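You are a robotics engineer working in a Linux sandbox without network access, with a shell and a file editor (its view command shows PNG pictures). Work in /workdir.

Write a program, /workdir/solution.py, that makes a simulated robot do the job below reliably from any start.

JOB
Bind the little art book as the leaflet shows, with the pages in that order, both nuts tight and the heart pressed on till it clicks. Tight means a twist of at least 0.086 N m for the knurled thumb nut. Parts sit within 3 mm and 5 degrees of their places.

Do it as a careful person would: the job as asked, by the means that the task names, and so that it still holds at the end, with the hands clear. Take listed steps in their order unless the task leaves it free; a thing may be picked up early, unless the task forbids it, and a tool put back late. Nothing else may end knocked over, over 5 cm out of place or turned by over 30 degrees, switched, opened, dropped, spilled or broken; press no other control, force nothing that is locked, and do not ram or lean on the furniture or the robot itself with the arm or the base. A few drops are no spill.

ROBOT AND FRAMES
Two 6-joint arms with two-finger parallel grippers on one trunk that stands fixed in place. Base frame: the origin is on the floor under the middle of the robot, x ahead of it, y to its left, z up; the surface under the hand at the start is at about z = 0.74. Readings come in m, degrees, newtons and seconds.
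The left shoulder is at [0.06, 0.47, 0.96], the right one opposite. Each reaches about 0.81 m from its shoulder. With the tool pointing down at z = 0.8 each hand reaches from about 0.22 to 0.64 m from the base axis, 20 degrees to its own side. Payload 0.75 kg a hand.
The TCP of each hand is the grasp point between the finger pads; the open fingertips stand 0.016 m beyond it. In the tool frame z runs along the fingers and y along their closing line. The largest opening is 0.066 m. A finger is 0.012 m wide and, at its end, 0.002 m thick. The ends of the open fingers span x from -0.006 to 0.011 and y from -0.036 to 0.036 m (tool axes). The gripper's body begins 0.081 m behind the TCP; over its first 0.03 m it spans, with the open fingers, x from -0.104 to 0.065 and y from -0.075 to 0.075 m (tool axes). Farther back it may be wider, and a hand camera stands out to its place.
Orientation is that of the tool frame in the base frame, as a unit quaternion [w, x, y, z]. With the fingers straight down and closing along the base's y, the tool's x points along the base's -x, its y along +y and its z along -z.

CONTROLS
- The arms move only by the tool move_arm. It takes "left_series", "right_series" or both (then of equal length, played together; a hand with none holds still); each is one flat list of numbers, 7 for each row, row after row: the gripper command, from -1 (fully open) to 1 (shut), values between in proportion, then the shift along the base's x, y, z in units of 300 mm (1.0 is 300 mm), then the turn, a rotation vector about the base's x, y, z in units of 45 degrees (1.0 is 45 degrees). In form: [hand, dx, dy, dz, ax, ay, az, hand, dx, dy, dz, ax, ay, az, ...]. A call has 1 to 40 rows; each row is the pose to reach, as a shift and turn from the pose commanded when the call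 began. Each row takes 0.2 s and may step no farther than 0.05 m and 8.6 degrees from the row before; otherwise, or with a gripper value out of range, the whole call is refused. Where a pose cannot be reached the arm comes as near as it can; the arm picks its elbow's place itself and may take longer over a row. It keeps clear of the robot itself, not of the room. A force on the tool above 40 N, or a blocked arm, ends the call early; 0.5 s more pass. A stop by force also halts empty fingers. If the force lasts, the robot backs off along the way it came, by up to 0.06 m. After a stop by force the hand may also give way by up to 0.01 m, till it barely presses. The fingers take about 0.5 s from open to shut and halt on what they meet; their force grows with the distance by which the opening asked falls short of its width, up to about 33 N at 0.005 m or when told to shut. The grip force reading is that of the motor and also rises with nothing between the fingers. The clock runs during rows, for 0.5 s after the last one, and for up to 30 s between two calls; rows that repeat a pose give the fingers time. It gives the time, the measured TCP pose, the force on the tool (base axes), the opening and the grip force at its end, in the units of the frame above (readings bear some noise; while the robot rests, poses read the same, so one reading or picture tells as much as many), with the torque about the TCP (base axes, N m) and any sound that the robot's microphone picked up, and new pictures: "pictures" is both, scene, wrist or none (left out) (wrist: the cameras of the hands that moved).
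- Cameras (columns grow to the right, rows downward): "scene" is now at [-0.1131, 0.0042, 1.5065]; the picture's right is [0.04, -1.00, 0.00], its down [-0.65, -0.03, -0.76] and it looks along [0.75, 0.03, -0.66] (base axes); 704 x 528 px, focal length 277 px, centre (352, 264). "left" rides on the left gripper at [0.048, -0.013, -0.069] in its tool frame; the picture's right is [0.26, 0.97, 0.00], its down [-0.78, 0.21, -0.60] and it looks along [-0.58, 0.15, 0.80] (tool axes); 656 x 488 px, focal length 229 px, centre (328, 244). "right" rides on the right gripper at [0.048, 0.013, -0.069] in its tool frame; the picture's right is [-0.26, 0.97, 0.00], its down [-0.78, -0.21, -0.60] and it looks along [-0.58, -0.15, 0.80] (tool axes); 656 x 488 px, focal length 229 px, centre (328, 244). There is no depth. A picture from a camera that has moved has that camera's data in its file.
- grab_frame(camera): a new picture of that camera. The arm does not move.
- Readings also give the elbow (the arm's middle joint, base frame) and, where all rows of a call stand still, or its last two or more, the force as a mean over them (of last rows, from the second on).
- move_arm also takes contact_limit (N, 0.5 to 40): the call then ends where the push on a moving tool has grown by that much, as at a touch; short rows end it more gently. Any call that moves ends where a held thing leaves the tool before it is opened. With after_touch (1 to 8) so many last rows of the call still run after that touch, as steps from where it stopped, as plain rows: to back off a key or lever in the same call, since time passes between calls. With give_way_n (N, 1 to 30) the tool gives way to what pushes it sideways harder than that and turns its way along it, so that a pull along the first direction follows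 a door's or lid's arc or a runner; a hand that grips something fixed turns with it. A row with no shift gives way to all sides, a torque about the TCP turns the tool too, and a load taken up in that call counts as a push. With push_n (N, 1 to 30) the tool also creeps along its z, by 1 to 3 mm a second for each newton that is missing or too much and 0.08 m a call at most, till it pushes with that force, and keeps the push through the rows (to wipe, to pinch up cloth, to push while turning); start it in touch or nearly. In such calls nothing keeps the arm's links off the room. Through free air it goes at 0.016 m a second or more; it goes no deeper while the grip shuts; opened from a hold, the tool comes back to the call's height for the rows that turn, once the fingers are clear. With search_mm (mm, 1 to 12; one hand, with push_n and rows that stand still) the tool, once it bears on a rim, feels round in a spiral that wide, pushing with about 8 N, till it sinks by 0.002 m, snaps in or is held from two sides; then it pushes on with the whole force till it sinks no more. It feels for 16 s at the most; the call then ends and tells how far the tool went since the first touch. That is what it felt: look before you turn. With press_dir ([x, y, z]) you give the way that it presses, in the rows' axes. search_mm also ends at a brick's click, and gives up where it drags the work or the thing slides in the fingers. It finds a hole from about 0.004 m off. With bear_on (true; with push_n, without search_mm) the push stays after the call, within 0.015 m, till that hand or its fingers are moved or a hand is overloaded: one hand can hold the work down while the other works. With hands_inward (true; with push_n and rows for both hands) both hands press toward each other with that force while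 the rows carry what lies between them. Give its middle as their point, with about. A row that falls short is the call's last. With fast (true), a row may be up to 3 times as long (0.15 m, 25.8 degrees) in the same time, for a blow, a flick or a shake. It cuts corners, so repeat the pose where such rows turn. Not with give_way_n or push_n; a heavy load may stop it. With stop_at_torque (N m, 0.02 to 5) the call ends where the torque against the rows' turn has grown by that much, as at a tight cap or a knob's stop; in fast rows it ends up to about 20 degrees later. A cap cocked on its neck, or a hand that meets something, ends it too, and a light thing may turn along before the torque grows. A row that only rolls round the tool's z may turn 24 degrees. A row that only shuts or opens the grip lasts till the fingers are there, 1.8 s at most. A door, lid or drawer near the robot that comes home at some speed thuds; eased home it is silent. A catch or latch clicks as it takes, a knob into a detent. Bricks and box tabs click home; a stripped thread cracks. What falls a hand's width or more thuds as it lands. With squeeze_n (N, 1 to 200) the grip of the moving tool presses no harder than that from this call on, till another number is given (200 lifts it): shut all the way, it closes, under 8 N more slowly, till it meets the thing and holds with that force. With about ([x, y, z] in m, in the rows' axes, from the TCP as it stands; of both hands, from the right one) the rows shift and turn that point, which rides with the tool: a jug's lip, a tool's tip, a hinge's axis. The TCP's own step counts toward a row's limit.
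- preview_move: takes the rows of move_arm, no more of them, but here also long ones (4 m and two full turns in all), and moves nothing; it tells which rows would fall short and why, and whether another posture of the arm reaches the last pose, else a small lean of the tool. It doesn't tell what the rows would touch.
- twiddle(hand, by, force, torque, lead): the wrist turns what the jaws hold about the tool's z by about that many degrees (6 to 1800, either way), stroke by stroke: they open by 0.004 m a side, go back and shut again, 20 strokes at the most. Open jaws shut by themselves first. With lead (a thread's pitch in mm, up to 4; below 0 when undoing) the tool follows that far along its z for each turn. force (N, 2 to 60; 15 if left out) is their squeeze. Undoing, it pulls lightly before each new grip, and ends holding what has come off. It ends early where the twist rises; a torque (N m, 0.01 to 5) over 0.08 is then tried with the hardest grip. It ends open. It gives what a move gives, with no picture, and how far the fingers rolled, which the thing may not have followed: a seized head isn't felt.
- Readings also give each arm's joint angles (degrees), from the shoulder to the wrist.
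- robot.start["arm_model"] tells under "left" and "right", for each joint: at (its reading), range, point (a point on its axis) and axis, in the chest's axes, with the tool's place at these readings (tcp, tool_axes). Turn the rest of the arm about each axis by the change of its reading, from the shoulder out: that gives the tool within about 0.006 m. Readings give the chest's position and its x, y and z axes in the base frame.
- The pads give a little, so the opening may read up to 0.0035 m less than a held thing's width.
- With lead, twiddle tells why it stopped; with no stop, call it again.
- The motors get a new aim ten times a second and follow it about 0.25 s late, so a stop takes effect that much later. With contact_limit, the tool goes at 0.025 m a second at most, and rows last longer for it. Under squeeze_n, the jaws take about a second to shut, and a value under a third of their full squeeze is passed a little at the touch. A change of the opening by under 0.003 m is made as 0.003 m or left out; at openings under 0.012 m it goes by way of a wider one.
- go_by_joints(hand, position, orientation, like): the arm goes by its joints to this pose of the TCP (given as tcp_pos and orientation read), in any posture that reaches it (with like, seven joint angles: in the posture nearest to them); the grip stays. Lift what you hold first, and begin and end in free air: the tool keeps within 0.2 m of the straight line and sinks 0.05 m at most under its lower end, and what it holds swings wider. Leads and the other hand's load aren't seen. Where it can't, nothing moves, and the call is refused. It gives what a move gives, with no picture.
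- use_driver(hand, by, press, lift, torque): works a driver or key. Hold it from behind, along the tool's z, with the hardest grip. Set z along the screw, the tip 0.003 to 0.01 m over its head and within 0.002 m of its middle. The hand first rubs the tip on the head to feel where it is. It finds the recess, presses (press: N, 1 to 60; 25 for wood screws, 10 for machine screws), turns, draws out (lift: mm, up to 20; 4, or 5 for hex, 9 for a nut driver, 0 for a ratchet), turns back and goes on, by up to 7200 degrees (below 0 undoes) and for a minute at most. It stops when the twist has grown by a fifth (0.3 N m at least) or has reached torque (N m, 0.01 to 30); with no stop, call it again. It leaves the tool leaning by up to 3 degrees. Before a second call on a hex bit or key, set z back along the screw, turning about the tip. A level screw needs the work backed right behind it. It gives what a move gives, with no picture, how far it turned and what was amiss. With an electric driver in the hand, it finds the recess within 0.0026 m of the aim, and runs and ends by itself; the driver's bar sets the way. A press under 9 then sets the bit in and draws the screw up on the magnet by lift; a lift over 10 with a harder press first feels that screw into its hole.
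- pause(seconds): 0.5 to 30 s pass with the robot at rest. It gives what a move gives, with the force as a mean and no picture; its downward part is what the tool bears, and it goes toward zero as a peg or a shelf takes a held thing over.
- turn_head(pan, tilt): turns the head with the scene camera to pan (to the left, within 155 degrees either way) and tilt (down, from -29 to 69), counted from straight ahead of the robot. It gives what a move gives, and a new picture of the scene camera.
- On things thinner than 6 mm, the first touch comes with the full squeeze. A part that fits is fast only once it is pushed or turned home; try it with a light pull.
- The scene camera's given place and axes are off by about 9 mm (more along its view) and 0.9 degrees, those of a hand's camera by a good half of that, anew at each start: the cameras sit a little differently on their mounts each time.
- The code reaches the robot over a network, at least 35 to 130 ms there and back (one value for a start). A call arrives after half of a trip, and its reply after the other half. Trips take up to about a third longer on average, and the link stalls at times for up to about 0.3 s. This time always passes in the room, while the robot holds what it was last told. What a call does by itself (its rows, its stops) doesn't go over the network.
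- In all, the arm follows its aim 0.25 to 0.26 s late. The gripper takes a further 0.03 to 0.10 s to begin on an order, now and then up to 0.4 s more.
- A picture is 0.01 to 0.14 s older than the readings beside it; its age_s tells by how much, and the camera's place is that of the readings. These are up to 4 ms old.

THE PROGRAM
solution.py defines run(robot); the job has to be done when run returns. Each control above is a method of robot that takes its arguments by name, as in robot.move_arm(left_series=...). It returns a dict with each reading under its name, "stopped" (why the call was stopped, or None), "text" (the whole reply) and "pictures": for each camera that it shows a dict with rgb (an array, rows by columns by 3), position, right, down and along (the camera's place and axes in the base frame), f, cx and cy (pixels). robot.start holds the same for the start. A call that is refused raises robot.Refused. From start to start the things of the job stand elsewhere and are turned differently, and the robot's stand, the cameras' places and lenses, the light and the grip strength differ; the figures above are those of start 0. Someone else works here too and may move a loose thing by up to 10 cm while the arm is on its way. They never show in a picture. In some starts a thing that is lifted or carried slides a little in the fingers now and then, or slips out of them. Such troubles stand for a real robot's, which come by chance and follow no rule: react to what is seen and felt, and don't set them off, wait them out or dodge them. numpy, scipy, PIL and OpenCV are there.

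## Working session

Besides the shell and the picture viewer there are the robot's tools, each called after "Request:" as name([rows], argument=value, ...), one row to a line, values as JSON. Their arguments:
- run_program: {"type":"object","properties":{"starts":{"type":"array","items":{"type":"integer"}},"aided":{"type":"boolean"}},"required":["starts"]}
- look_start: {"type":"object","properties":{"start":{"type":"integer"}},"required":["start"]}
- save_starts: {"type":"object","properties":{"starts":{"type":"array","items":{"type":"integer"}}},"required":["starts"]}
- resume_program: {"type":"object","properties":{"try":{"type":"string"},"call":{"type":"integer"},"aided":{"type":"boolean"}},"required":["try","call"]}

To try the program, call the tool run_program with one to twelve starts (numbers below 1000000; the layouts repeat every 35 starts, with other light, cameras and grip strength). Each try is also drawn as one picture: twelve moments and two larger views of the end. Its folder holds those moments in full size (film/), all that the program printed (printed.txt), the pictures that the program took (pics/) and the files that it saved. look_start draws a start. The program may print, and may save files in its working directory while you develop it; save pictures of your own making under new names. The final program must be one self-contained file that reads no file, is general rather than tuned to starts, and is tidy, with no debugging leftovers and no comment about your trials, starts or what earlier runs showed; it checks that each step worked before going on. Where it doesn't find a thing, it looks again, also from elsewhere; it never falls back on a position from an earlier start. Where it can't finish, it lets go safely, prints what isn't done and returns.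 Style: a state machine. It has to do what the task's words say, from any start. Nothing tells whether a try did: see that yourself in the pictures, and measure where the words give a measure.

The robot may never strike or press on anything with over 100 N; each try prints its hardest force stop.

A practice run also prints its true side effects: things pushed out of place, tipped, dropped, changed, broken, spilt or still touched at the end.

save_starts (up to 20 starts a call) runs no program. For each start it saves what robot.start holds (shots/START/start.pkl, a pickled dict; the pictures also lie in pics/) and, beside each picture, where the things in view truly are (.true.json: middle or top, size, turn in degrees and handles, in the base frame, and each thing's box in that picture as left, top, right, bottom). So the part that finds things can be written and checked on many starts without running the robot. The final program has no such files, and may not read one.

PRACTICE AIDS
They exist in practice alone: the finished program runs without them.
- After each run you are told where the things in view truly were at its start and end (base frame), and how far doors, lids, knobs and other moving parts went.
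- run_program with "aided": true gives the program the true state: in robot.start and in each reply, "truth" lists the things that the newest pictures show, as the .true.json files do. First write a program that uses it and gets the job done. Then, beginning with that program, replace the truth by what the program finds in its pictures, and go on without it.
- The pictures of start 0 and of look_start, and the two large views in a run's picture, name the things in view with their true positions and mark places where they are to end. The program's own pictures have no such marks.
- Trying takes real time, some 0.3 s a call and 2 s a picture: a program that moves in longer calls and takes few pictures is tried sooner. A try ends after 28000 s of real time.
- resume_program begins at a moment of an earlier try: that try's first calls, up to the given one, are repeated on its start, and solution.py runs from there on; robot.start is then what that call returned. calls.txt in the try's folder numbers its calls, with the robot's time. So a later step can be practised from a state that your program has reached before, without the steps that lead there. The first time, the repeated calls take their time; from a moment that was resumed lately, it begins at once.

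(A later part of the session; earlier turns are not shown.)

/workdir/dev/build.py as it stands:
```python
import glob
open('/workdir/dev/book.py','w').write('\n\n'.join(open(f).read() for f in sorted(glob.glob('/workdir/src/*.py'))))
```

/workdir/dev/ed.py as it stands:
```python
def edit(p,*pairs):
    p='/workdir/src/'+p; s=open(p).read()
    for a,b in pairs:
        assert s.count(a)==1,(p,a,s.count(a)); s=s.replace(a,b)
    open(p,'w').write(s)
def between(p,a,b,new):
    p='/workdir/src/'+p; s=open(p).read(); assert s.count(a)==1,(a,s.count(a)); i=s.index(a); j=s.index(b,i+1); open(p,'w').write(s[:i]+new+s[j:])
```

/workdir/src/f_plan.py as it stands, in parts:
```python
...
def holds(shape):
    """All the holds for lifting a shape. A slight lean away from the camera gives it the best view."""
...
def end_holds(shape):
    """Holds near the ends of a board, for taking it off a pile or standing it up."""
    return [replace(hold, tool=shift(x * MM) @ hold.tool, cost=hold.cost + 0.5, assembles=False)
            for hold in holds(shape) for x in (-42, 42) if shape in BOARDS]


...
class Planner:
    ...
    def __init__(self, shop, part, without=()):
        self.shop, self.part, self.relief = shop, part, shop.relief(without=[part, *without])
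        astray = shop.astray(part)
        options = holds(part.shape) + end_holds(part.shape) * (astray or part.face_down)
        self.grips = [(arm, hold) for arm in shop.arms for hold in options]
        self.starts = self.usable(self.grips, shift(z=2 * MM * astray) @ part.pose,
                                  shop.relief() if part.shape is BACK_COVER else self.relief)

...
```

```bash
cd /workdir; python3 - <<'E'
import sys; sys.path.insert(0,'/workdir/dev')
from ed import *
edit('f_plan.py',("        options = holds(part.shape) + end_holds(part.shape) * (astray or part.face_down)\n","        options = holds(part.shape) + (end_holds(part.shape) if astray or part.face_down else [])\n"))
E
grep -n "\] \* \|) \* bool" src/*.py | head -20; python3 dev/build.py; for s in 141 143 144 146 149 150 152; do echo == $s; grep -n "DROP\|SETBACK\|PLAN .* \(left\|right\)" runs/057_start$s/notes.txt | tail -n 14 | cut -c1-170; done
```

```text
src/a_core.py:133:    spread = np.r_[[3 * DEG] * 6, [6 * MM] * 3, [0.5 * DEG] * 3, [5 * MM] * 3, [0.5 * DEG] * 3]
src/a_core.py:233:        return SAG[0] + SAG[1] * load + sense * (FRICTION[0] + FRICTION[1] * abs(load)) + extra
src/a_core.py:241:        here, rounding = self.chain(q)[-1], np.array([0.1 * MM] * 3 + [0.115 * DEG] * 3)
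src/a_core.py:277:                step = gap(self.aim, aim) / ([0.3] * 3 + [45 * DEG] * 3)
src/a_core.py:337:        axes[1] *= 1 if side[3] * up[3] > 0 else -1
src/a_core.py:351:            for lead, rise in (1.5, 4.5), (0.7, 2.5), (0.35, 1), *[(0.25, -0.25 * min(4, steepness))] * 2:
src/a_core.py:359:            log("    homed", self.side, round(steepness, 1), axes @ gap(self.tool @ held, goal)[:3] * 1000, gap(self.tool @ held, goal)[3:] / DEG)  #DEV
src/b_parts.py:34:        self.outlines = [np.array(rim) * MM] + [hole[::-1] * MM for hole in holes]
src/b_parts.py:42:                tangents += [np.r_[side / np.linalg.norm(side), 0]] * count
src/b_parts.py:80:    return np.c_[16 * np.sin(t) ** 3, 13 * np.cos(t) - 5 * np.cos(2 * t) - 2 * np.cos(3 * t) - np.cos(4 * t)] * 30 / 32
src/b_parts.py:102:    return np.c_[circle(x, radius, 8), np.zeros(8)] * MM
src/c_vision.py:49:    spread = np.r_[[30 * MM] * 3, [3 * DEG] * 3]
src/c_vision.py:95:        return np.mean(cv2.remap(self.clear, grid, None, cv2.INTER_NEAREST)[0] * (seen[:, 2] > 20 * MM))
src/c_vision.py:142:    colours, clear = view.sample(pixels[:, None] + offsets[:, None] * normals[:, None])
src/c_vision.py:156:    return Edges(view, outline[found], (pixels + offset[:, None] * normals)[found], normals[found],
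src/c_vision.py:184:    spread = np.concatenate([bearer.spread for bearer in bearers] + [[20 * MM, 20 * MM, 0.2]] * len(parts))
src/c_vision.py:356:    log("   examine", part.name, len(views), count, share, np.array(marks_seen(views, part, pose)), pose[:3, 3] * 1000, Rotation.from_matrix(pose[:3, :3]).as_euler("xyz") / DEG)  #DEV
src/e_work.py:161:        tool[:3, 3] = target + sight / sight[2] * height - tool[:3, :3] @ arm.mount[:3, 3]
src/g_job.py:133:        log("PLAN", self.part.name, move.arm.side, move.way.name, self.part.middle * 1000, move.target[:3, 3] * 1000, move.cost)  #DEV
src/g_job.py:151:        log("  seen", step[:3] * 1000, step[3:] / DEG)  #DEV
== 141
19:PLAN back cover left BIND [517.96 109.69 752.  ] [313.79  71.09 751.76] 0.67
33:SETBACK PICK Setback('a move was cut short: stopped in row 9 (left hand): the held thing left the tool; the commanded pose is now the measured one') 
46:PLAN back cover left BIND [468.9  143.07 752.  ] [313.79  71.09 751.76] 0.4
65:SETBACK SET_DOWN Setback('a move was cut short: stopped in row 1 (left hand): the force on the tool passed its limit at 56 N (the readings are from after the stop); th
71:SETBACK SET_DOWN Setback('a move was cut short: stopped in row 1 (left hand): the force on the tool passed its limit at 42 N (the readings are from after the stop); th
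77:SETBACK SET_DOWN Setback('a move was cut short: stopped in row 1 (left hand): the force on the tool passed its limit at 45 N (the readings are from after the stop); th
83:SETBACK SET_DOWN Setback('a move was cut short: stopped in row 1 (left hand): the force on the tool passed its limit at 45 N (the readings are from after the stop); th
94:PLAN back cover left BIND [474.03 123.   752.  ] [313.79  71.09 751.76] 0.43
120:PLAN blue page left BIND [404.91 287.75 755.46] [314.02  70.66 757.5 ] 0.04
151:PLAN spacer right BIND [ 556.06 -203.71  757.  ] [314.07  72.13 761.5 ] 0.03
181:PLAN purple page left BIND [301.01 430.02 755.5 ] [313.92  71.33 764.  ] 0.04
199:DROP purple page 15 19 3
200:SETBACK THREAD Setback('injected drop') 
== 143
20:PLAN heart right SET_DOWN [ 272.75 -178.3   753.85] [325.93 -47.71 760.18] 1.25
44:PLAN back cover left BIND [422.13  42.43 752.  ] [344.    48.11 751.7 ] 0.33
70:PLAN blue page left BIND [437.51 215.93 755.5 ] [343.17  48.55 757.5 ] 0.01
88:DROP blue page 5 10 1
89:SETBACK THREAD Setback('injected drop') 
100:PLAN blue page left BIND [390.85 175.87 756.92] [343.15  48.31 757.5 ] 0.0
131:PLAN spacer right BIND [ 540.32 -276.6   757.  ] [343.55  50.89 761.5 ] 0.02
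164:PLAN purple page left BIND [334.2  358.74 755.5 ] [343.04  44.94 764.  ] 0.0
182:DROP purple page 11 13 3
184:SETBACK THREAD Setback('injected drop') 
== 144
569:PLAN spacer left BIND [482.01 -32.1  757.  ] [345.97 339.26 781.  ] 0.94
586:DROP spacer 11 17 8
587:SETBACK THREAD Setback('injected drop') 
598:PLAN spacer left BIND [398.44 282.81 752.38] [346.12 339.97 781.  ] 0.01
664:PLAN yellow page left BIND [335.36 112.21 755.5 ] [344.79 339.37 783.5 ] 0.01
702:PLAN spacer left BIND [382.22 358.7  750.42] [344.65 340.8  787.5 ] 3.02
744:PLAN green page left BIND [333.74 462.46 755.37] [342.81 341.47 790.  ] 0.02
783:PLAN spacer right SET_DOWN [527.96 -31.89 757.  ] [338.23 112.24 756.82] 0.83
807:PLAN spacer left BIND [338.23 112.24 756.82] [342.37 343.   794.  ] 0.02
838:PLAN red page left BIND [432.96 608.03 755.5 ] [344.08 344.41 796.5 ] 0.02
889:PLAN spacer right DRAG [573.93 -31.73 757.  ] [523.93 -31.97 757.  ] 11.19
902:PLAN spacer right SET_DOWN [523.93 -31.97 755.31] [338.23 112.24 756.82] 0.88
912:PLAN spacer right SET_DOWN [533.81 -32.63 757.06] [338.23 112.24 756.82] 0.99
948:PLAN spacer left BIND [338.23 112.24 756.82] [343.57 347.07 800.5 ] 0.03
== 146
19:PLAN back cover left BIND [454.52 139.7  752.  ] [371.69  52.02 751.65] 0.27
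45:PLAN blue page left BIND [462.49 280.01 755.5 ] [371.59  52.14 757.5 ] 0.0
90:PLAN spacer right BIND [ 567.89 -211.75  757.  ] [371.37  57.8  761.5 ] 0.34
107:DROP spacer 5 11 2
108:SETBACK THREAD Setback('injected drop') 
124:PLAN spacer right BIND [ 475.97 -214.19  757.  ] [371.07  57.94 761.5 ] 0.34
172:PLAN purple page left BIND [358.49 422.27 755.5 ] [371.15  57.38 764.  ] 0.0
206:PLAN spacer right BIND [ 521.96 -212.97  757.  ] [369.49  60.29 768.  ] 0.34
229:DROP spacer 8 10 4
230:SETBACK THREAD Setback('injected drop') 
246:PLAN spacer left BIND [408.88  -3.11 754.21] [369.87  60.47 768.  ] 0.0
== 149
19:PLAN nut left SET_DOWN [607.02  48.48 751.6 ] [446.94 -34.41 759.02] 2.59
43:PLAN heart left SET_DOWN [584.77 216.89 755.96] [512.63 145.95 757.43] 1.01
67:PLAN back cover left BIND [442.31  83.63 752.  ] [330.08  64.43 751.83] 0.38
93:PLAN blue page left BIND [432.39 214.93 755.5 ] [329.29  65.32 757.5 ] 0.04
113:DROP blue page 4 8 1
114:SETBACK THREAD Setback('injected drop') 
== 150
19:PLAN nut left SET_DOWN [270.66  81.5  757.56] [411.92 114.84 757.23] 0.0
43:PLAN nut right SET_DOWN [255.4  -44.95 755.74] [306.15 -51.62 758.81] 0.0
67:PLAN back cover right BIND [573.51   4.14 752.  ] [330.15  64.62 751.73] 1.47
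93:PLAN blue page left BIND [432.2  202.72 755.5 ] [331.22  64.24 757.5 ] 0.0
113:DROP blue page 5 8 1
114:SETBACK THREAD Setback('injected drop') 
== 152
246:DROP purple page 60 71 3
247:SETBACK THREAD Setback('injected drop') 
259:PLAN purple page right BIND [259.67  -4.01 753.26] [319.75 -63.03 764.  ] 0.2
291:PLAN spacer right BIND [ 475.8  -328.31  757.  ] [320.33 -63.78 768.  ] 0.01
308:DROP spacer 6 10 4
309:SETBACK THREAD Setback('injected drop') 
321:PLAN spacer right BIND [ 390.71 -184.58  758.47] [320.32 -63.05 768.  ] 0.04
352:PLAN pink page right BIND [ 427.25 -185.17  755.4 ] [321.39 -62.91 770.5 ] 0.04
384:PLAN spacer right BIND [ 291.84 -334.23  757.  ] [323.8  -63.14 774.5 ] 0.0
401:DROP spacer 5 9 6
402:SETBACK THREAD Setback('injected drop') 
417:PLAN spacer right BIND [ 332.51 -203.    761.55] [323.89 -62.98 774.5 ] 0.0
448:PLAN orange page left BIND [508.99 313.48 755.5 ] [324.1 -63.5 777. ] 0.0
472:SETBACK THREAD Setback('a move was cut short: stopped in row 10 (left hand): the held thing left the tool; the commanded pose is now the measured one') 
```

```bash
cd /workdir; sed -n 17,120p runs/057_start141/notes.txt | cut -c1-260; cat src/a_core.py | sed -n 120,431p
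```

```text
@ 84 PLAN 146
site [293.8   70.54 751.76]
PLAN back cover left BIND [517.96 109.69 752.  ] [313.79  71.09 751.76] 0.67
@ 84 LOOK 161
   examine back cover 2 127 0.88 [4.14 1.88] [521.25  90.27 750.05] [  -0.03    0.06 -169.85]
  seen [-0.17  0.28  0.  ] [0.   0.   0.16]
@ 89 PICK 169
      home 1.5 [ -2.69  -2.25 -19.  ]
      home 0.7 [ -0.96  -1.17 -10.31]
      home 0.35 [ 0.17 -1.1  -5.7 ]
      home 0.25 [ 0.38 -0.27 -1.4 ]
      home 0.25 [-0.24 -0.19 -0.79]
    homed left 5.6 [ 0.54 -0.16  2.39] [-0.17 -0.15 -0.18]
  sunk 0.11 [-0.11 -0.12 -0.11]
  gripped 3.8 33.8
   STOPPED stopped in row 9 (left hand): the held thing left the tool; the commanded pose is now the measured one []
SETBACK PICK Setback('a move was cut short: stopped in row 9 (left hand): the held thing left the tool; the commanded pose is now the measured one') 
@ 102 RECOVER 178
@ 105 SEARCH 180
   examine blue page 3 182 0.87 [7.92 1.95] [424.87 289.01 755.55] [  0.26   0.33 -86.38]
   examine nut 3 61 0.64 [2.83] [533.21 231.04 756.53] [-5.14 -1.85  0.96]
   examine nut 3 63 0.66 [2.38] [348.9  157.81 756.08] [ 5.18  6.43 17.48]
   examine heart 3 52 0.6 [3.08] [400.48 191.18 757.51] [ 2.45 -2.22 79.97]
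   examine back cover 5 283 0.85 [4.54 1.83] [472.18 122.87 750.58] [  -1.42   -0.23 -171.8 ]
  searched 0.12 5 []
@ 120 LOCATE 193
   examine back cover 2 130 0.92 [2.84 1.71] [471.75 123.26 750.41] [  -0.35    0.25 -171.79]
  located [-0.42  0.32 -1.59] [ 0.38 -0.19  0.01]
@ 125 PLAN 197
PLAN back cover left BIND [468.9  143.07 752.  ] [313.79  71.09 751.76] 0.4
@ 125 LOOK 198
   examine back cover 2 113 0.83 [2.71 1.95] [471.94 123.14 750.5 ] [  -0.31    0.24 -171.81]
  seen [ 0.19 -0.12  0.  ] [ 0.    0.   -0.02]
@ 131 PICK 205
      home 1.5 [ -3.05  -2.41 -15.67]
      home 0.7 [-1.39 -2.01 -8.87]
      home 0.35 [-0.55 -0.01 -4.16]
      home 0.25 [-0.38  0.54 -2.76]
      home 0.25 [-0.5   0.52  0.83]
    homed left 2.7 [-0.5   0.52  0.83] [ 0.04  0.12 -0.02]
  sunk -0.03 [0.18 0.58 0.03]
  gripped 3.5 33.2
  lifted 3.2
@ 141 SET_DOWN 210
      home 1.5 [ -5.42  -3.52 -21.78]
      home 0.7 [ -6.85  -3.19 -20.14]
      home 0.35 [ -8.79  -3.   -18.47]
   STOPPED stopped in row 1 (left hand): the force on the tool passed its limit at 56 N (the readings are from after the stop); the commanded pose is now the measured one []
SETBACK SET_DOWN Setback('a move was cut short: stopped in row 1 (left hand): the force on the tool passed its limit at 56 N (the readings are from after the stop); the commanded pose is now the measured one') 
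@ 146 RECOVER 218
@ 148 SET_DOWN 221
      home 1.5 [ -5.53  -2.98 -21.38]
      home 0.7 [ -6.48  -3.44 -20.15]
   STOPPED stopped in row 1 (left hand): the force on the tool passed its limit at 42 N (the readings are from after the stop); the commanded pose is now the measured one []
SETBACK SET_DOWN Setback('a move was cut short: stopped in row 1 (left hand): the force on the tool passed its limit at 42 N (the readings are from after the stop); the commanded pose is now the measured one') 
@ 152 RECOVER 224
@ 154 SET_DOWN 226
      home 1.5 [ -4.85  -3.7  -21.47]
      home 0.7 [ -6.09  -4.24 -20.22]
   STOPPED stopped in row 1 (left hand): the force on the tool passed its limit at 45 N (the readings are from after the stop); the commanded pose is now the measured one []
SETBACK SET_DOWN Setback('a move was cut short: stopped in row 1 (left hand): the force on the tool passed its limit at 45 N (the readings are from after the stop); the commanded pose is now the measured one') 
@ 158 RECOVER 229
@ 160 SET_DOWN 231
      home 1.5 [ -5.15  -2.54 -21.09]
      home 0.7 [ -6.49  -2.62 -21.4 ]
   STOPPED stopped in row 1 (left hand): the force on the tool passed its limit at 45 N (the readings are from after the stop); the commanded pose is now the measured one []
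SETBACK SET_DOWN Setback('a move was cut short: stopped in row 1 (left hand): the force on the tool passed its limit at 45 N (the readings are from after the stop); the commanded pose is now the measured one') 
@ 164 RECOVER 236
@ 168 SEARCH 238
   examine nut 4 77 0.65 [3.11] [533.52 230.49 755.51] [ 1.73 -2.83  0.92]
   examine heart 3 57 0.69 [3.21] [400.26 191.13 757.15] [ 0.25  0.78 79.72]
   examine back cover 5 262 0.84 [5.37 1.79] [470.27 103.29 750.3 ] [ -0.18  -0.13 169.3 ]
  searched 0.12 5 []
@ 184 LOCATE 249
   examine back cover 2 120 0.92 [3.02 1.95] [470.36 103.34 750.27] [ -0.1   -0.14 169.4 ]
  located [ 0.09  0.03 -1.73] [0.12 0.12 0.1 ]
@ 189 PLAN 252
PLAN back cover left BIND [474.03 123.   752.  ] [313.79  71.09 751.76] 0.43
@ 189 LOOK 255
   examine back cover 2 113 0.83 [3.35 1.95] [470.46 103.19 750.25] [ -0.06  -0.26 169.44]
  seen [ 0.09 -0.15  0.  ] [0.   0.   0.05]
@ 194 PICK 259
      home 1.5 [ -3.05  -3.11 -14.65]
      home 0.7 [-1.39 -1.82 -8.77]
      home 0.35 [-1.28 -0.52 -4.06]
      home 0.25 [-0.36 -0.06 -1.96]
      home 0.25 [ 0.   -0.27 -0.26]
    homed left 2.8 [ 0.   -0.27 -0.26] [ 0.11  0.07 -0.05]
  sunk -0.83 [ 0.8  -0.65  0.83]
  gripped 3.5 33.0
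  lifted 3.5
@ 205 SET_DOWN 264
      home 1.5 [ -2.5   -1.93 -13.51]
      home 0.7 [-1.03 -1.15 -8.06]
      home 0.35 [-0.77 -1.01 -4.82]
      home 0.25 [-0.72 -0.5  -1.79]
      home 0.25 [-0.24 -0.45  0.18]
    homed left 2.6 [-0.24 -0.45  0.18] [-0.26 -0.21  0.28]
  set down 0.52 -28.32
@ 219 LOCATE 273
   examine back cover 2 129 0.85 [3.09 1.92] [314.03  70.66 750.5 ] [ -0.2    0.09 -88.89]
  located [ 0.24 -0.43 -1.25] [ 0.08  0.2  -0.47]
@ 224 PLAN 278
PLAN blue page left BIND [404.91 287.75 755.46] [314.02  70.66 757.5 ] 0.04
    w, x, y, z = reply[side + "_orientation"]
    return rigid(reply[side + "_tcp_pos"], Rotation.from_quat([x, y, z, w]).as_matrix())


def camera_given(picture):
    axes = np.array([picture["right"], picture["down"], picture["along"]]).T
    return rigid(picture["position"], Rotation.from_matrix(axes).as_matrix())


class Arm:
    """One arm: its kinematics, the flaws of its readings, and moves that make up for friction."""

    # The flaws are what the readings do not show: joint zeros, the shoulder's pose, the camera's mount.
    spread = np.r_[[3 * DEG] * 6, [6 * MM] * 3, [0.5 * DEG] * 3, [5 * MM] * 3, [0.5 * DEG] * 3]

    def __init__(self, robot, side):
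        self.robot, self.side = robot, side
        self.sign = 1 if side == "left" else -1
        model = robot.start["arm_model"][side]
        self.shoulder = np.round(np.add(robot.start["chest position"], model["point"][1]), 3)
        self.limits = np.delete(model["range"], 2, axis=0).T * DEG
        self.mount = rigid(
            np.array([47.8, -12.7 * self.sign, -69.4]) * MM,
            Rotation.from_matrix([[0.2559 * self.sign, -0.7756, -0.5772],
                                  [0.9667, 0.2053 * self.sign, 0.1528 * self.sign],
                                  [0.0, -0.5969, 0.8022]]).as_matrix())
        self.flaws = np.zeros(18)
        self.grip, self.clicked = -1.0, False
        self.bias, self.pictures = np.zeros(3), 0
        self.extra_lag = {1: np.zeros(6), -1: np.zeros(6)}
        self.note(robot.start)
        self.lose_aim()

    # Kinematics

    def chain(self, q):
        """The frames of the six joints for the ideal arm; the last one is the tool's."""
        base = shift(*self.shoulder) @ turn("z", -self.sign * q[0])
        upper = base @ turn("y", q[1])
        elbow = upper @ shift(*UPPER_ARM) @ turn("y", q[2])
        fore = elbow @ shift(z=FOREARM) @ turn("z", -self.sign * q[3])
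        wrist = fore @ turn("y", q[4])
        return base, upper, elbow, fore, wrist, wrist @ shift(z=HAND) @ turn("z", -self.sign * q[5])

    def ideal_joints(self, tool):
        wrist = tool[:3, 3] - HAND * tool[:3, 2] - self.shoulder
        span, upper = np.linalg.norm(wrist), np.linalg.norm(UPPER_ARM)
        kink = np.arctan2(UPPER_ARM[0], UPPER_ARM[2])
        bend = np.arccos(np.clip((span**2 - upper**2 - FOREARM**2) / (2 * upper * FOREARM), -1, 1))
        pan = np.arctan2(wrist[1], wrist[0])
        lift = (np.arccos(wrist[2] / span) - kink
                - np.arctan2(FOREARM * np.sin(bend), upper + FOREARM * np.cos(bend)))
        rest = (turn("z", pan) @ turn("y", lift + bend + kink))[:3, :3].T @ tool[:3, :3]
        return np.array([-self.sign * pan, lift, bend + kink,
                         -self.sign * np.arctan2(rest[1, 2], rest[0, 2]),
                         np.arccos(np.clip(rest[2, 2], -1, 1)),
                         -self.sign * np.arctan2(rest[2, 1], -rest[2, 0])])

    def footing(self, flaws):
        return shift(*self.shoulder) @ nudge(flaws[6:12]) @ shift(*-self.shoulder)

    def tool_at(self, q, flaws=None):
        """Where the tool truly is when the joints read q."""
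        flaws = self.flaws if flaws is None else flaws
        return self.footing(flaws) @ self.chain(q + flaws[:6])[-1]

    def camera_in_tool(self):
        return moved(self.mount, self.flaws[12:])

    def camera_at(self, q, flaws):
        return self.tool_at(q, flaws) @ moved(self.mount, flaws[12:])

    def joints_for(self, tool):
        """The joint readings that truly put the tool there."""
        return self.ideal_joints(inverse(self.footing(self.flaws)) @ tool) - self.flaws[:6]

    def spare(self, tool):
        """How much reach is left at that pose; negative where the arm cannot get there."""
        q = self.joints_for(tool)
        margins = np.minimum(q - self.limits[0], self.limits[1] - q)
        if np.delete(margins, 1).min() < 4 * DEG:
            return -1.0
        wrist = apply(inverse(self.footing(self.flaws)) @ tool, [0, 0, -HAND])
        return min(WRIST_REACH - np.linalg.norm(wrist - self.shoulder),
                   WRIST_REACH - np.linalg.norm(self.chain(q)[3][:3, 3] - self.shoulder) + 6 * MM,
                   0.3 * (margins[1] - 0.7 * DEG), 0.2 * (q[4] - 9 * DEG))

    def outward(self, tool):
        """The level direction from the shoulder to the wrist."""
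        way = (apply(tool, [0, 0, -HAND]) - self.shoulder) * [1, 1, 0]
        return way / np.linalg.norm(way)

    def drawn_in(self, tool):
        """That pose, moved toward the shoulder if it lies a little out of reach."""
        return shift(*self.outward(tool) * 1.3 * np.clip(self.spare(tool), -0.1, 0)) @ tool

    @property
    def tool(self):
        return self.tool_at(self.joints)

    def torques(self, frames, point, weight):
        """What a weight at a point does about each joint's axis."""
        axes = [frame[:3, 1] if k in (1, 2, 4) else -self.sign * frame[:3, 2] for k, frame in enumerate(frames)]
        return (axes * np.cross(point - np.array(frames)[:, :3, 3], [0, 0, -weight])).sum(1)

    def lag(self, q, sense):
        """How far each joint's aim has to lie beyond q while the joint runs in that sense."""
        frames = self.chain(q)
        _, shoulder, elbow, wrist, *_ = (frame[:3, 3] for frame in frames)
        centres = (shoulder + elbow) / 2, (elbow + wrist) / 2, apply(frames[4], [0, 0, 0.08])
        load = sum(self.torques(frames, centre, 9.81 * mass) * (np.arange(6) < joints)
                   for mass, centre, joints in zip(LINK_MASSES, centres, (2, 3, 5)))
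        extra = ((1 + sense) * self.extra_lag[1] + (1 - sense) * self.extra_lag[-1]) / 2
        return SAG[0] + SAG[1] * load + sense * (FRICTION[0] + FRICTION[1] * abs(load)) + extra

    # Moves

    def note(self, reply):
        """Take in a reply. Joint angles and tool pose are both rounded, so they are fitted together."""
        self.reply = reply
        q = np.delete(reply[self.side + "_joint angles"], 2) * DEG
        here, rounding = self.chain(q)[-1], np.array([0.1 * MM] * 3 + [0.115 * DEG] * 3)
        slopes = np.array([gap(here, self.chain(q + 1e-4 * unit)[-1]) / 1e-4 / rounding for unit in np.eye(6)]).T
        miss = gap(here, shift(*self.bias) @ pose_read(reply, self.side)) / rounding
        self.joints = q + np.linalg.solve(slopes.T @ slopes + np.eye(6) / (0.1 * DEG) ** 2, slopes.T @ miss)
        self.opening = reply[self.side + "_grip_width"]
        self.force = np.array(reply[self.side + "_force"])  #DEV
        self.clicked |= any(sound in reply["text"] for sound in ("click", "snap"))
        if [l for l in reply["text"].split("\n") if "heard" in l]:  #DEV
            log("  SOUND", [l for l in reply["text"].split("\n") if not l.startswith(("left", "right", "chest", "head", "t:"))], [k for k in reply if not k.startswith(("left", "right"))])  #DEV
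        return reply

    def photograph(self):
        """Take a picture. The camera's place in it shows by how much the tool's reading is biased."""
        picture = self.robot.grab_frame(camera=self.side)["pictures"][self.side]
        self.pictures += 1
        bias = gap(pose_read(self.reply, self.side), camera_given(picture) @ inverse(self.mount))[:3]
        self.bias += (np.clip(bias, -2 * MM, 2 * MM) - self.bias) / self.pictures
        return picture

    def lose_aim(self):
        """Rows count from the motors' last aim. After a stop it can only be estimated."""
        self.sense, self.preload, self.aim_known = np.zeros(6), 0.0, False
        self.aim = self.chain(self.joints + self.lag(self.joints, self.sense))[-1]

    def take_aim(self):
        """Give the arm an absolute aim at its present place, so that later rows have a known origin."""
        self.lose_aim()
        self.aim_known = True
        x, y, z, w = Rotation.from_matrix(self.aim[:3, :3]).as_quat().tolist()
        self.note(self.robot.go_by_joints(hand=self.side, position=self.aim[:3, 3].tolist(), orientation=[w, x, y, z]))

    def play(self, aims, **options):
        """Play aims (poses of the ideal arm) as rows. Returns whether they ran without a stop on torque."""
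        for first in range(0, len(aims), 40):
            rows = []
            for aim in aims[first:first + 40]:
                step = gap(self.aim, aim) / ([0.3] * 3 + [45 * DEG] * 3)
                rows += [float(self.grip), *np.round(step, 7).tolist()]
            self.note(self.robot.move_arm(**{self.side + "_series": rows}, **options))
            self.aim = aim
            stopped = self.reply["stopped"] or "out of reach" in self.reply["text"] and "out of reach"
            if stopped:
                log("   STOPPED", stopped, [line for line in self.reply["text"].split("\n") if "reach" in line])  #DEV
                self.lose_aim()
                if "torque grew" in stopped:
                    return False
                raise Setback("a move was cut short: " + stopped)
        return True

    def line(self, start, end, shares):
        """Poses on the straight way between two others; the tool turns as the joints take it."""
        first, last = self.joints_for(start), self.joints_for(end)
        return [rigid(start[:3, 3] + share * (end - start)[:3, 3], self.tool_at(first + share * (last - first))[:3, :3])
                for share in shares]

    def glide(self, *goals, speed=0.12):
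        """Take the tool along straight lines through true poses; good to a millimetre or two."""
        aims, here, self.preload = [self.aim], self.tool, 0.0
        q = start = last = self.joints
        for goal in goals:
            way, change = (goal - here)[:3, 3], self.joints_for(goal) - self.joints_for(here)
            rows = int(max(np.linalg.norm(way) / (0.2 * speed), abs(change).max() / (6 * DEG))) + 2
            for pose in self.line(here, goal, (1 - np.cos(np.linspace(0, np.pi, rows + 1)[1:])) / 2):
                q = self.joints_for(pose)
                running = abs(q - last) > 0.05 * DEG
                self.sense, last = np.where(running, np.sign(q - last), self.sense), np.where(running, q, last)
                origin = aims[-1]
                step = gap(origin, self.chain(q + self.lag(q, self.sense))[-1])
                pieces = int(max(np.linalg.norm(step[:3]) / 0.045, np.linalg.norm(step[3:]) / (8 * DEG))) + 1
                aims += [moved(origin, step * (k + 1) / pieces) for k in range(pieces)]
            here = goal
        self.play(aims[1:])
        miss = np.clip(q - self.joints, -0.4 * DEG, 0.4 * DEG) * (abs(q - start) > 0.5 * DEG)
        for sense, extra in self.extra_lag.items():
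            extra += 0.15 * miss * (self.sense == sense)

    def rise(self, height):
        self.glide(self.drawn_in(shift(z=height) @ self.tool), speed=0.07)

    def creep(self, step):
        """Shift the aim without turning it. The motors follow that far more finely than a turn,
        provided that the joints already run in that sense."""
        ideal = self.chain(self.joints)[-1]
        probes = [self.ideal_joints(shift(*unit * MM) @ ideal) for unit in np.eye(3)]
        slopes = np.array([self.tool_at(q)[:3, 3] - self.tool[:3, 3] for q in probes]).T / MM
        before = self.joints
        self.play([shift(*np.linalg.solve(slopes, step)) @ self.aim])
        self.sense = np.where(abs(self.joints - before) > 0.15 * DEG, np.sign(self.joints - before), self.sense)

    def approach(self, tool):
        """Axes (outward, sideways, up) for coming down to a pose, and how steep the way has to be
        for the shoulder and the forearm's roll to run as they will in a descent after it."""
        outward = self.outward(tool)
        axes = np.array([outward, np.cross([0, 0, 1], outward), [0, 0, 1]])
        above = shift(*np.array([2, 0, 20]) * MM @ axes) @ tool
        out, side, up = (self.joints_for(above) - self.joints_for(shift(*-axis * MM) @ above) for axis in axes)
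        axes[1] *= 1 if side[3] * up[3] > 0 else -1
        return axes, np.clip(1.3 * out[1] / max(-up[1], 1e-5), 1.5, 30)

    def home_in(self, goal, held, tolerance, tries=6):
        """Bring the frame `held` (given in the tool) onto goal. It comes down from one side, so that
        no joint has to reverse on the way or in a descent after it. Returns the sideways miss."""
        tool = goal @ inverse(held)
        axes, steepness = self.approach(tool)
        slant = np.array([min(1, 4 / steepness), 0.8, min(4, steepness)]) * MM
        for left in reversed(range(tries)):
            self.glide(*(shift(*(lead * slant + [0, 0, rise * MM]) @ axes) @ tool for lead, rise in ((6.5, 11), (3, 7))),
                       speed=0.06)
            if left and abs(gap(self.tool @ held, goal)[5]) > tolerance / (50 * MM):
                continue
            for lead, rise in (1.5, 4.5), (0.7, 2.5), (0.35, 1), *[(0.25, -0.25 * min(4, steepness))] * 2:
                miss = axes @ gap(self.tool @ held, goal)[:3]
                step = np.minimum(miss + lead * slant + [0, 0, rise * MM], 0)
                step[0] = max(step[0], step[2] / steepness)
                log("      home", lead, miss * 1000)  #DEV
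                if step[2] < -0.6 * MM:
                    self.creep(step @ axes)
            miss = np.hypot(*gap(self.tool @ held, goal)[:2])
            log("    homed", self.side, round(steepness, 1), axes @ gap(self.tool @ held, goal)[:3] * 1000, gap(self.tool @ held, goal)[3:] / DEG)  #DEV
            if miss < tolerance:
                break
        return miss

    def sink(self, depth, stride=5 * MM):
        """Go straight down by depth, or till something bears the hand. Returns what is left of the way."""
        goal = self.tool[2, 3] - depth
        while (left := self.tool[2, 3] - goal) > 0.5 * MM and self.preload < 3 * MM:
            step = min(left, stride)
            self.creep([0, 0, -step])
            self.preload = max(0.0, self.preload + step - left + self.tool[2, 3] - goal)
        return self.tool[2, 3] - goal

    def ease(self):
        """Take back a push, so that the hand stays where it is when it lets go."""
        if self.preload > 1.5 * MM:
            self.creep([0, 0, self.preload])
        self.preload = 0.0

    def wiggle(self, angle):
        """Roll the wrist to and fro, all else staying as it is."""
        height = self.tool[2, 3]
        self.play([self.aim @ turn("z", share * angle) for share in (1, 1, 0, -1, -1, 0, 1, 1, 0, -1, -1, 0)])
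        self.preload = min(2 * MM, max(0.0, self.preload + self.tool[2, 3] - height))

    def bear_down(self, force, depth=0.0):
        """Push straight down with about that force on what the tool rests on, or will within depth."""
        q = self.joints_for(shift(z=-depth) @ self.tool)
        frames = self.chain(q + self.flaws[:6])
        self.sense, self.preload = np.zeros(6), 0.0
        q += self.lag(q, self.sense) + COMPLIANCE * self.torques(frames, frames[-1][:3, 3], force)
        step = gap(self.aim, self.chain(q)[-1])
        rows = int(np.linalg.norm(step[:3]) / (3 * MM)) + 1
        self.play([moved(self.aim, step * (k + 1) / rows) for k in range(rows)])

    @property
    def twist(self):
        """The torque against screwing in, with the wrist's own friction."""
        return -np.dot(self.reply[self.side + "_ft_torque"], pose_read(self.reply, self.side)[:3, 2])

    def wound_back(self, tool):
        """That pose with the wrist rolled back as far as it goes, ready to screw something in."""
        return tool @ turn("z", self.sign * self.joints_for(tool)[5] - ROLL_RANGE)

    @property
    def roll_left(self):
        return ROLL_RANGE + self.sign * self.joints[5]

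    def roll(self, angle, step, **options):
        """Roll the wrist as for screwing in. Returns whether it ran without a stop on torque."""
        rolls = np.linspace(0, angle, int(angle / step) + 2)[1:]
        return self.play([self.aim @ turn("z", roll) for roll in rolls], **options)

    def work_fingers(self, grip, rolls=(0.0, 0.0), **options):
        """Move the fingers, the hand staying in place. One that presses on something may count as short of its pose then."""
        self.grip = grip
        try:
            self.play([self.aim @ turn("z", roll) for roll in rolls], **options)
        except Setback:
            self.take_aim()

    def set_opening(self, opening, **options):
        self.work_fingers(float(np.clip(1 - 2 * opening / FULL_OPENING, -1, 1)), **options)

    def squeeze(self, force):
        self.work_fingers(1.0, squeeze_n=force)

    def grips(self, width):
        return self.grip == 1 and -4 * MM < self.opening - width < 2.5 * MM

    def release(self, **options):
        self.set_opening(self.opening + 14 * MM, **options)
```

```bash
cd /workdir; sed -n 446,480p runs/057_start152/notes.txt | cut -c1-200; cat dev/m1.py; ls runs/057_start152 runs/057_start152/film; tail -n 12 runs/057_start141/notes.txt | cut -c1-200;  tail -n 12 runs/057_start143/notes.txt | cut -c1-200
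```

```text
  posts [0.76 1.  ] [0.26 0.78 0.16] 0.27
@ 617 PLAN 588
PLAN orange page left BIND [508.99 313.48 755.5 ] [324.1 -63.5 777. ] 0.0
@ 617 LOOK 588
   examine orange page 2 142 0.87 [6.27 1.94] [529.24 313.29 754.57] [ -0.02   0.12 -90.18]
  seen [ 0.26 -0.1  -0.93] [0.12 0.02 0.06]
   grain 18.43 5.02
@ 623 PICK 593
      home 1.5 [ -4.26  -2.61 -11.31]
      home 0.7 [-1.27 -1.15 -7.23]
      home 0.35 [ 0.08 -0.89 -3.62]
      home 0.25 [ 0.63 -0.59 -0.93]
      home 0.25 [ 0.3  -0.44 -0.72]
    homed left 1.6 [ 0.47 -0.31 -0.52] [ 0.17 -0.   -0.23]
  sunk -0.67 [0.62 0.29 0.67]
  gripped 57.3 14.1
  lifted 57.3
@ 636 THREAD 598
  in hand 72 0.9 [ 0.47  0.06 -2.04 -0.02 -0.05  0.09]
  beside 80.95 [-36.  30.  20.] 30.0
  in hand 64 0.8 [0.98 0.47 4.62 0.53 0.76 0.87]
  posts [0.71 0.31] [ 0.03 -0.52 -0.34] 0.66
  book 1 35 0.81 [-0.09 -0.82 -0.74] [ 0.31 -0.67 -0.16]
  posts [0.65 0.54] [ 0.14  0.29 -0.26] 0.87
  SOUND ['heard: thud', 'stopped in row 10 (left hand): the held thing left the tool; the commanded pose is now the measured one'] ['stopped', 'text', 't', 'chest position', 'chest axes', 'head pan, t
   STOPPED stopped in row 10 (left hand): the held thing left the tool; the commanded pose is now the measured one []
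SETBACK THREAD Setback('a move was cut short: stopped in row 10 (left hand): the held thing left the tool; the commanded pose is now the measured one') 
@ 641 RECOVER 611
@ 644 SEARCH 612
   examine spacer 3 147 0.74 [2.5  3.04] [324.54 -63.51 770.95] [-0.21 -0.36 91.75]
   examine nut 3 59 0.66 [2.64] [277.42  70.41 758.2 ] [-3.39 -3.77 17.27]
   examine nut 2 36 0.56 [2.18] [324.72  50.62 755.38] [-4.04 -4.79 17.36]
  searched 0.12 5 ['orange page']
   examine spacer 5 274 0.78 [2.5  3.07] [324.59 -63.28 771.5 ] [-0.65 -0.01 91.75]
   examine yellow page 6 428 0.89 [12.4   1.98] [ 342.57 -185.48  755.86] [  0.78   0.2  -86.08]
import sys; sys.path.insert(0,'/workdir/dev')
from book import *
from harness import Player
import pickle
np.set_printoptions(linewidth=200,suppress=True,precision=2)
def load(d):
    P=Player(d); c=pickle.load(open(d+'/cal.pkl','rb')); arms={k:Arm(P,k) for k in('left','right')}; head=Head()
    for b,f,g in zip((head,*arms.values()),c['flaws'],c['grey']): b.flaws=f; b.grey=g
    V={i:View(P.get(i)['pictures'][kw['camera']],arms[kw['camera']]) for i,(n,kw,r) in enumerate(P.log) if n=='grab_frame'}
    return P,arms,V,c['n']
def crop(v,X,R,size=260,lines=()):
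    cam=inverse(v.camera); u=v.pixels(apply(cam,X)); r=229*R/apply(cam,X)[2]; k=size/2/r
    M=np.array([[k,0,size/2-k*u[0]],[0,k,size/2-k*u[1]]]); im=cv2.warpAffine(v.rgb,M,(size,size),flags=cv2.INTER_CUBIC)
    for L in lines:
        p=(v.pixels(apply(cam,L))-u)*k+size/2
        for q in p: cv2.circle(im,tuple(np.round(q).astype(int)),1,(0,255,255),-1)
    return im
def sheet(ims,cols,f='/tmp/m.png'):
    ims=list(ims); ims+=[ims[0]*0]*(-len(ims)%cols); cv2.imwrite(f,np.vstack([np.hstack(ims[i:i+cols]) for i in range(0,len(ims),cols)])[...,::-1])
if __name__=='__main__':
    P,arms,V,n=load('runs/013_start14'); C=[v for i,v in V.items() if i>=n]; print(len(C),[a.flaws.round(3) for a in arms.values()])
    for k,v in enumerate(C): cv2.imwrite(f'/tmp/c{k:02d}.png',v.rgb[...,::-1])
runs/057_start152:
base
calls.txt
ck.pkl
film
film.png
notes.txt
pics
printed.txt
rec.pkl
solution.py

runs/057_start152/film:
00_0s.png
01_36s.png
02_92s.png
03_138s.png
04_199s.png
05_290s.png
06_452s.png
07_632s.png
08_779s.png
09_914s.png
10_1130s.png
11_1299s.png
   examine spacer 5 288 0.82 [2.5  2.99] [313.57  70.78 757.54] [ 0.09 -0.18 92.02]
   examine nut 4 80 0.62 [2.84] [334.79 160.04 755.91] [-0.67 -3.16 17.5 ]
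   examine purple page 3 92 0.38 [1.27 1.85] [286.97  79.08 751.11] [  6.    -3.1  -87.08]
   examine purple page 3 93 0.39 [1.25 1.84] [287.    78.91 751.23] [  5.98  -3.02 -87.11]
   examine purple page 3 203 0.86 [6.14 1.96] [282.93  78.36 764.5 ] [ 24.02  -1.31 -87.28]
  searched 0.12 5 []
@ 365 LOCATE 393
   examine spacer 2 118 0.78 [2.5  2.98] [313.62  70.74 757.61] [ 1.03 -0.11 92.1 ]
  located [ 0.05 -0.04 -0.89] [0.07 1.04 0.08]
@ 370 PLAN 399
@ 370 FINISH 400
@ 371 DONE 402
  located [ 0.   -0.02 -0.51] [-0.13  0.07  0.01]
@ 321 PLAN 325
@ 321 SEARCH 326
   examine spacer 5 284 0.87 [2.5  2.93] [343.14  43.81 758.31] [-0.65  0.1  90.25]
   examine purple page 4 293 0.94 [6.9  1.97] [304.92 103.38 762.35] [ 23.23  -0.75 -87.53]
  searched 0.12 5 []
@ 336 LOCATE 334
   examine spacer 2 123 0.87 [2.5  2.97] [343.18  43.78 758.61] [ 1.06 -0.12 90.33]
  located [ 0.04 -0.03  0.11] [0.11 1.06 0.07]
@ 341 PLAN 338
@ 341 FINISH 341
@ 342 DONE 343
```

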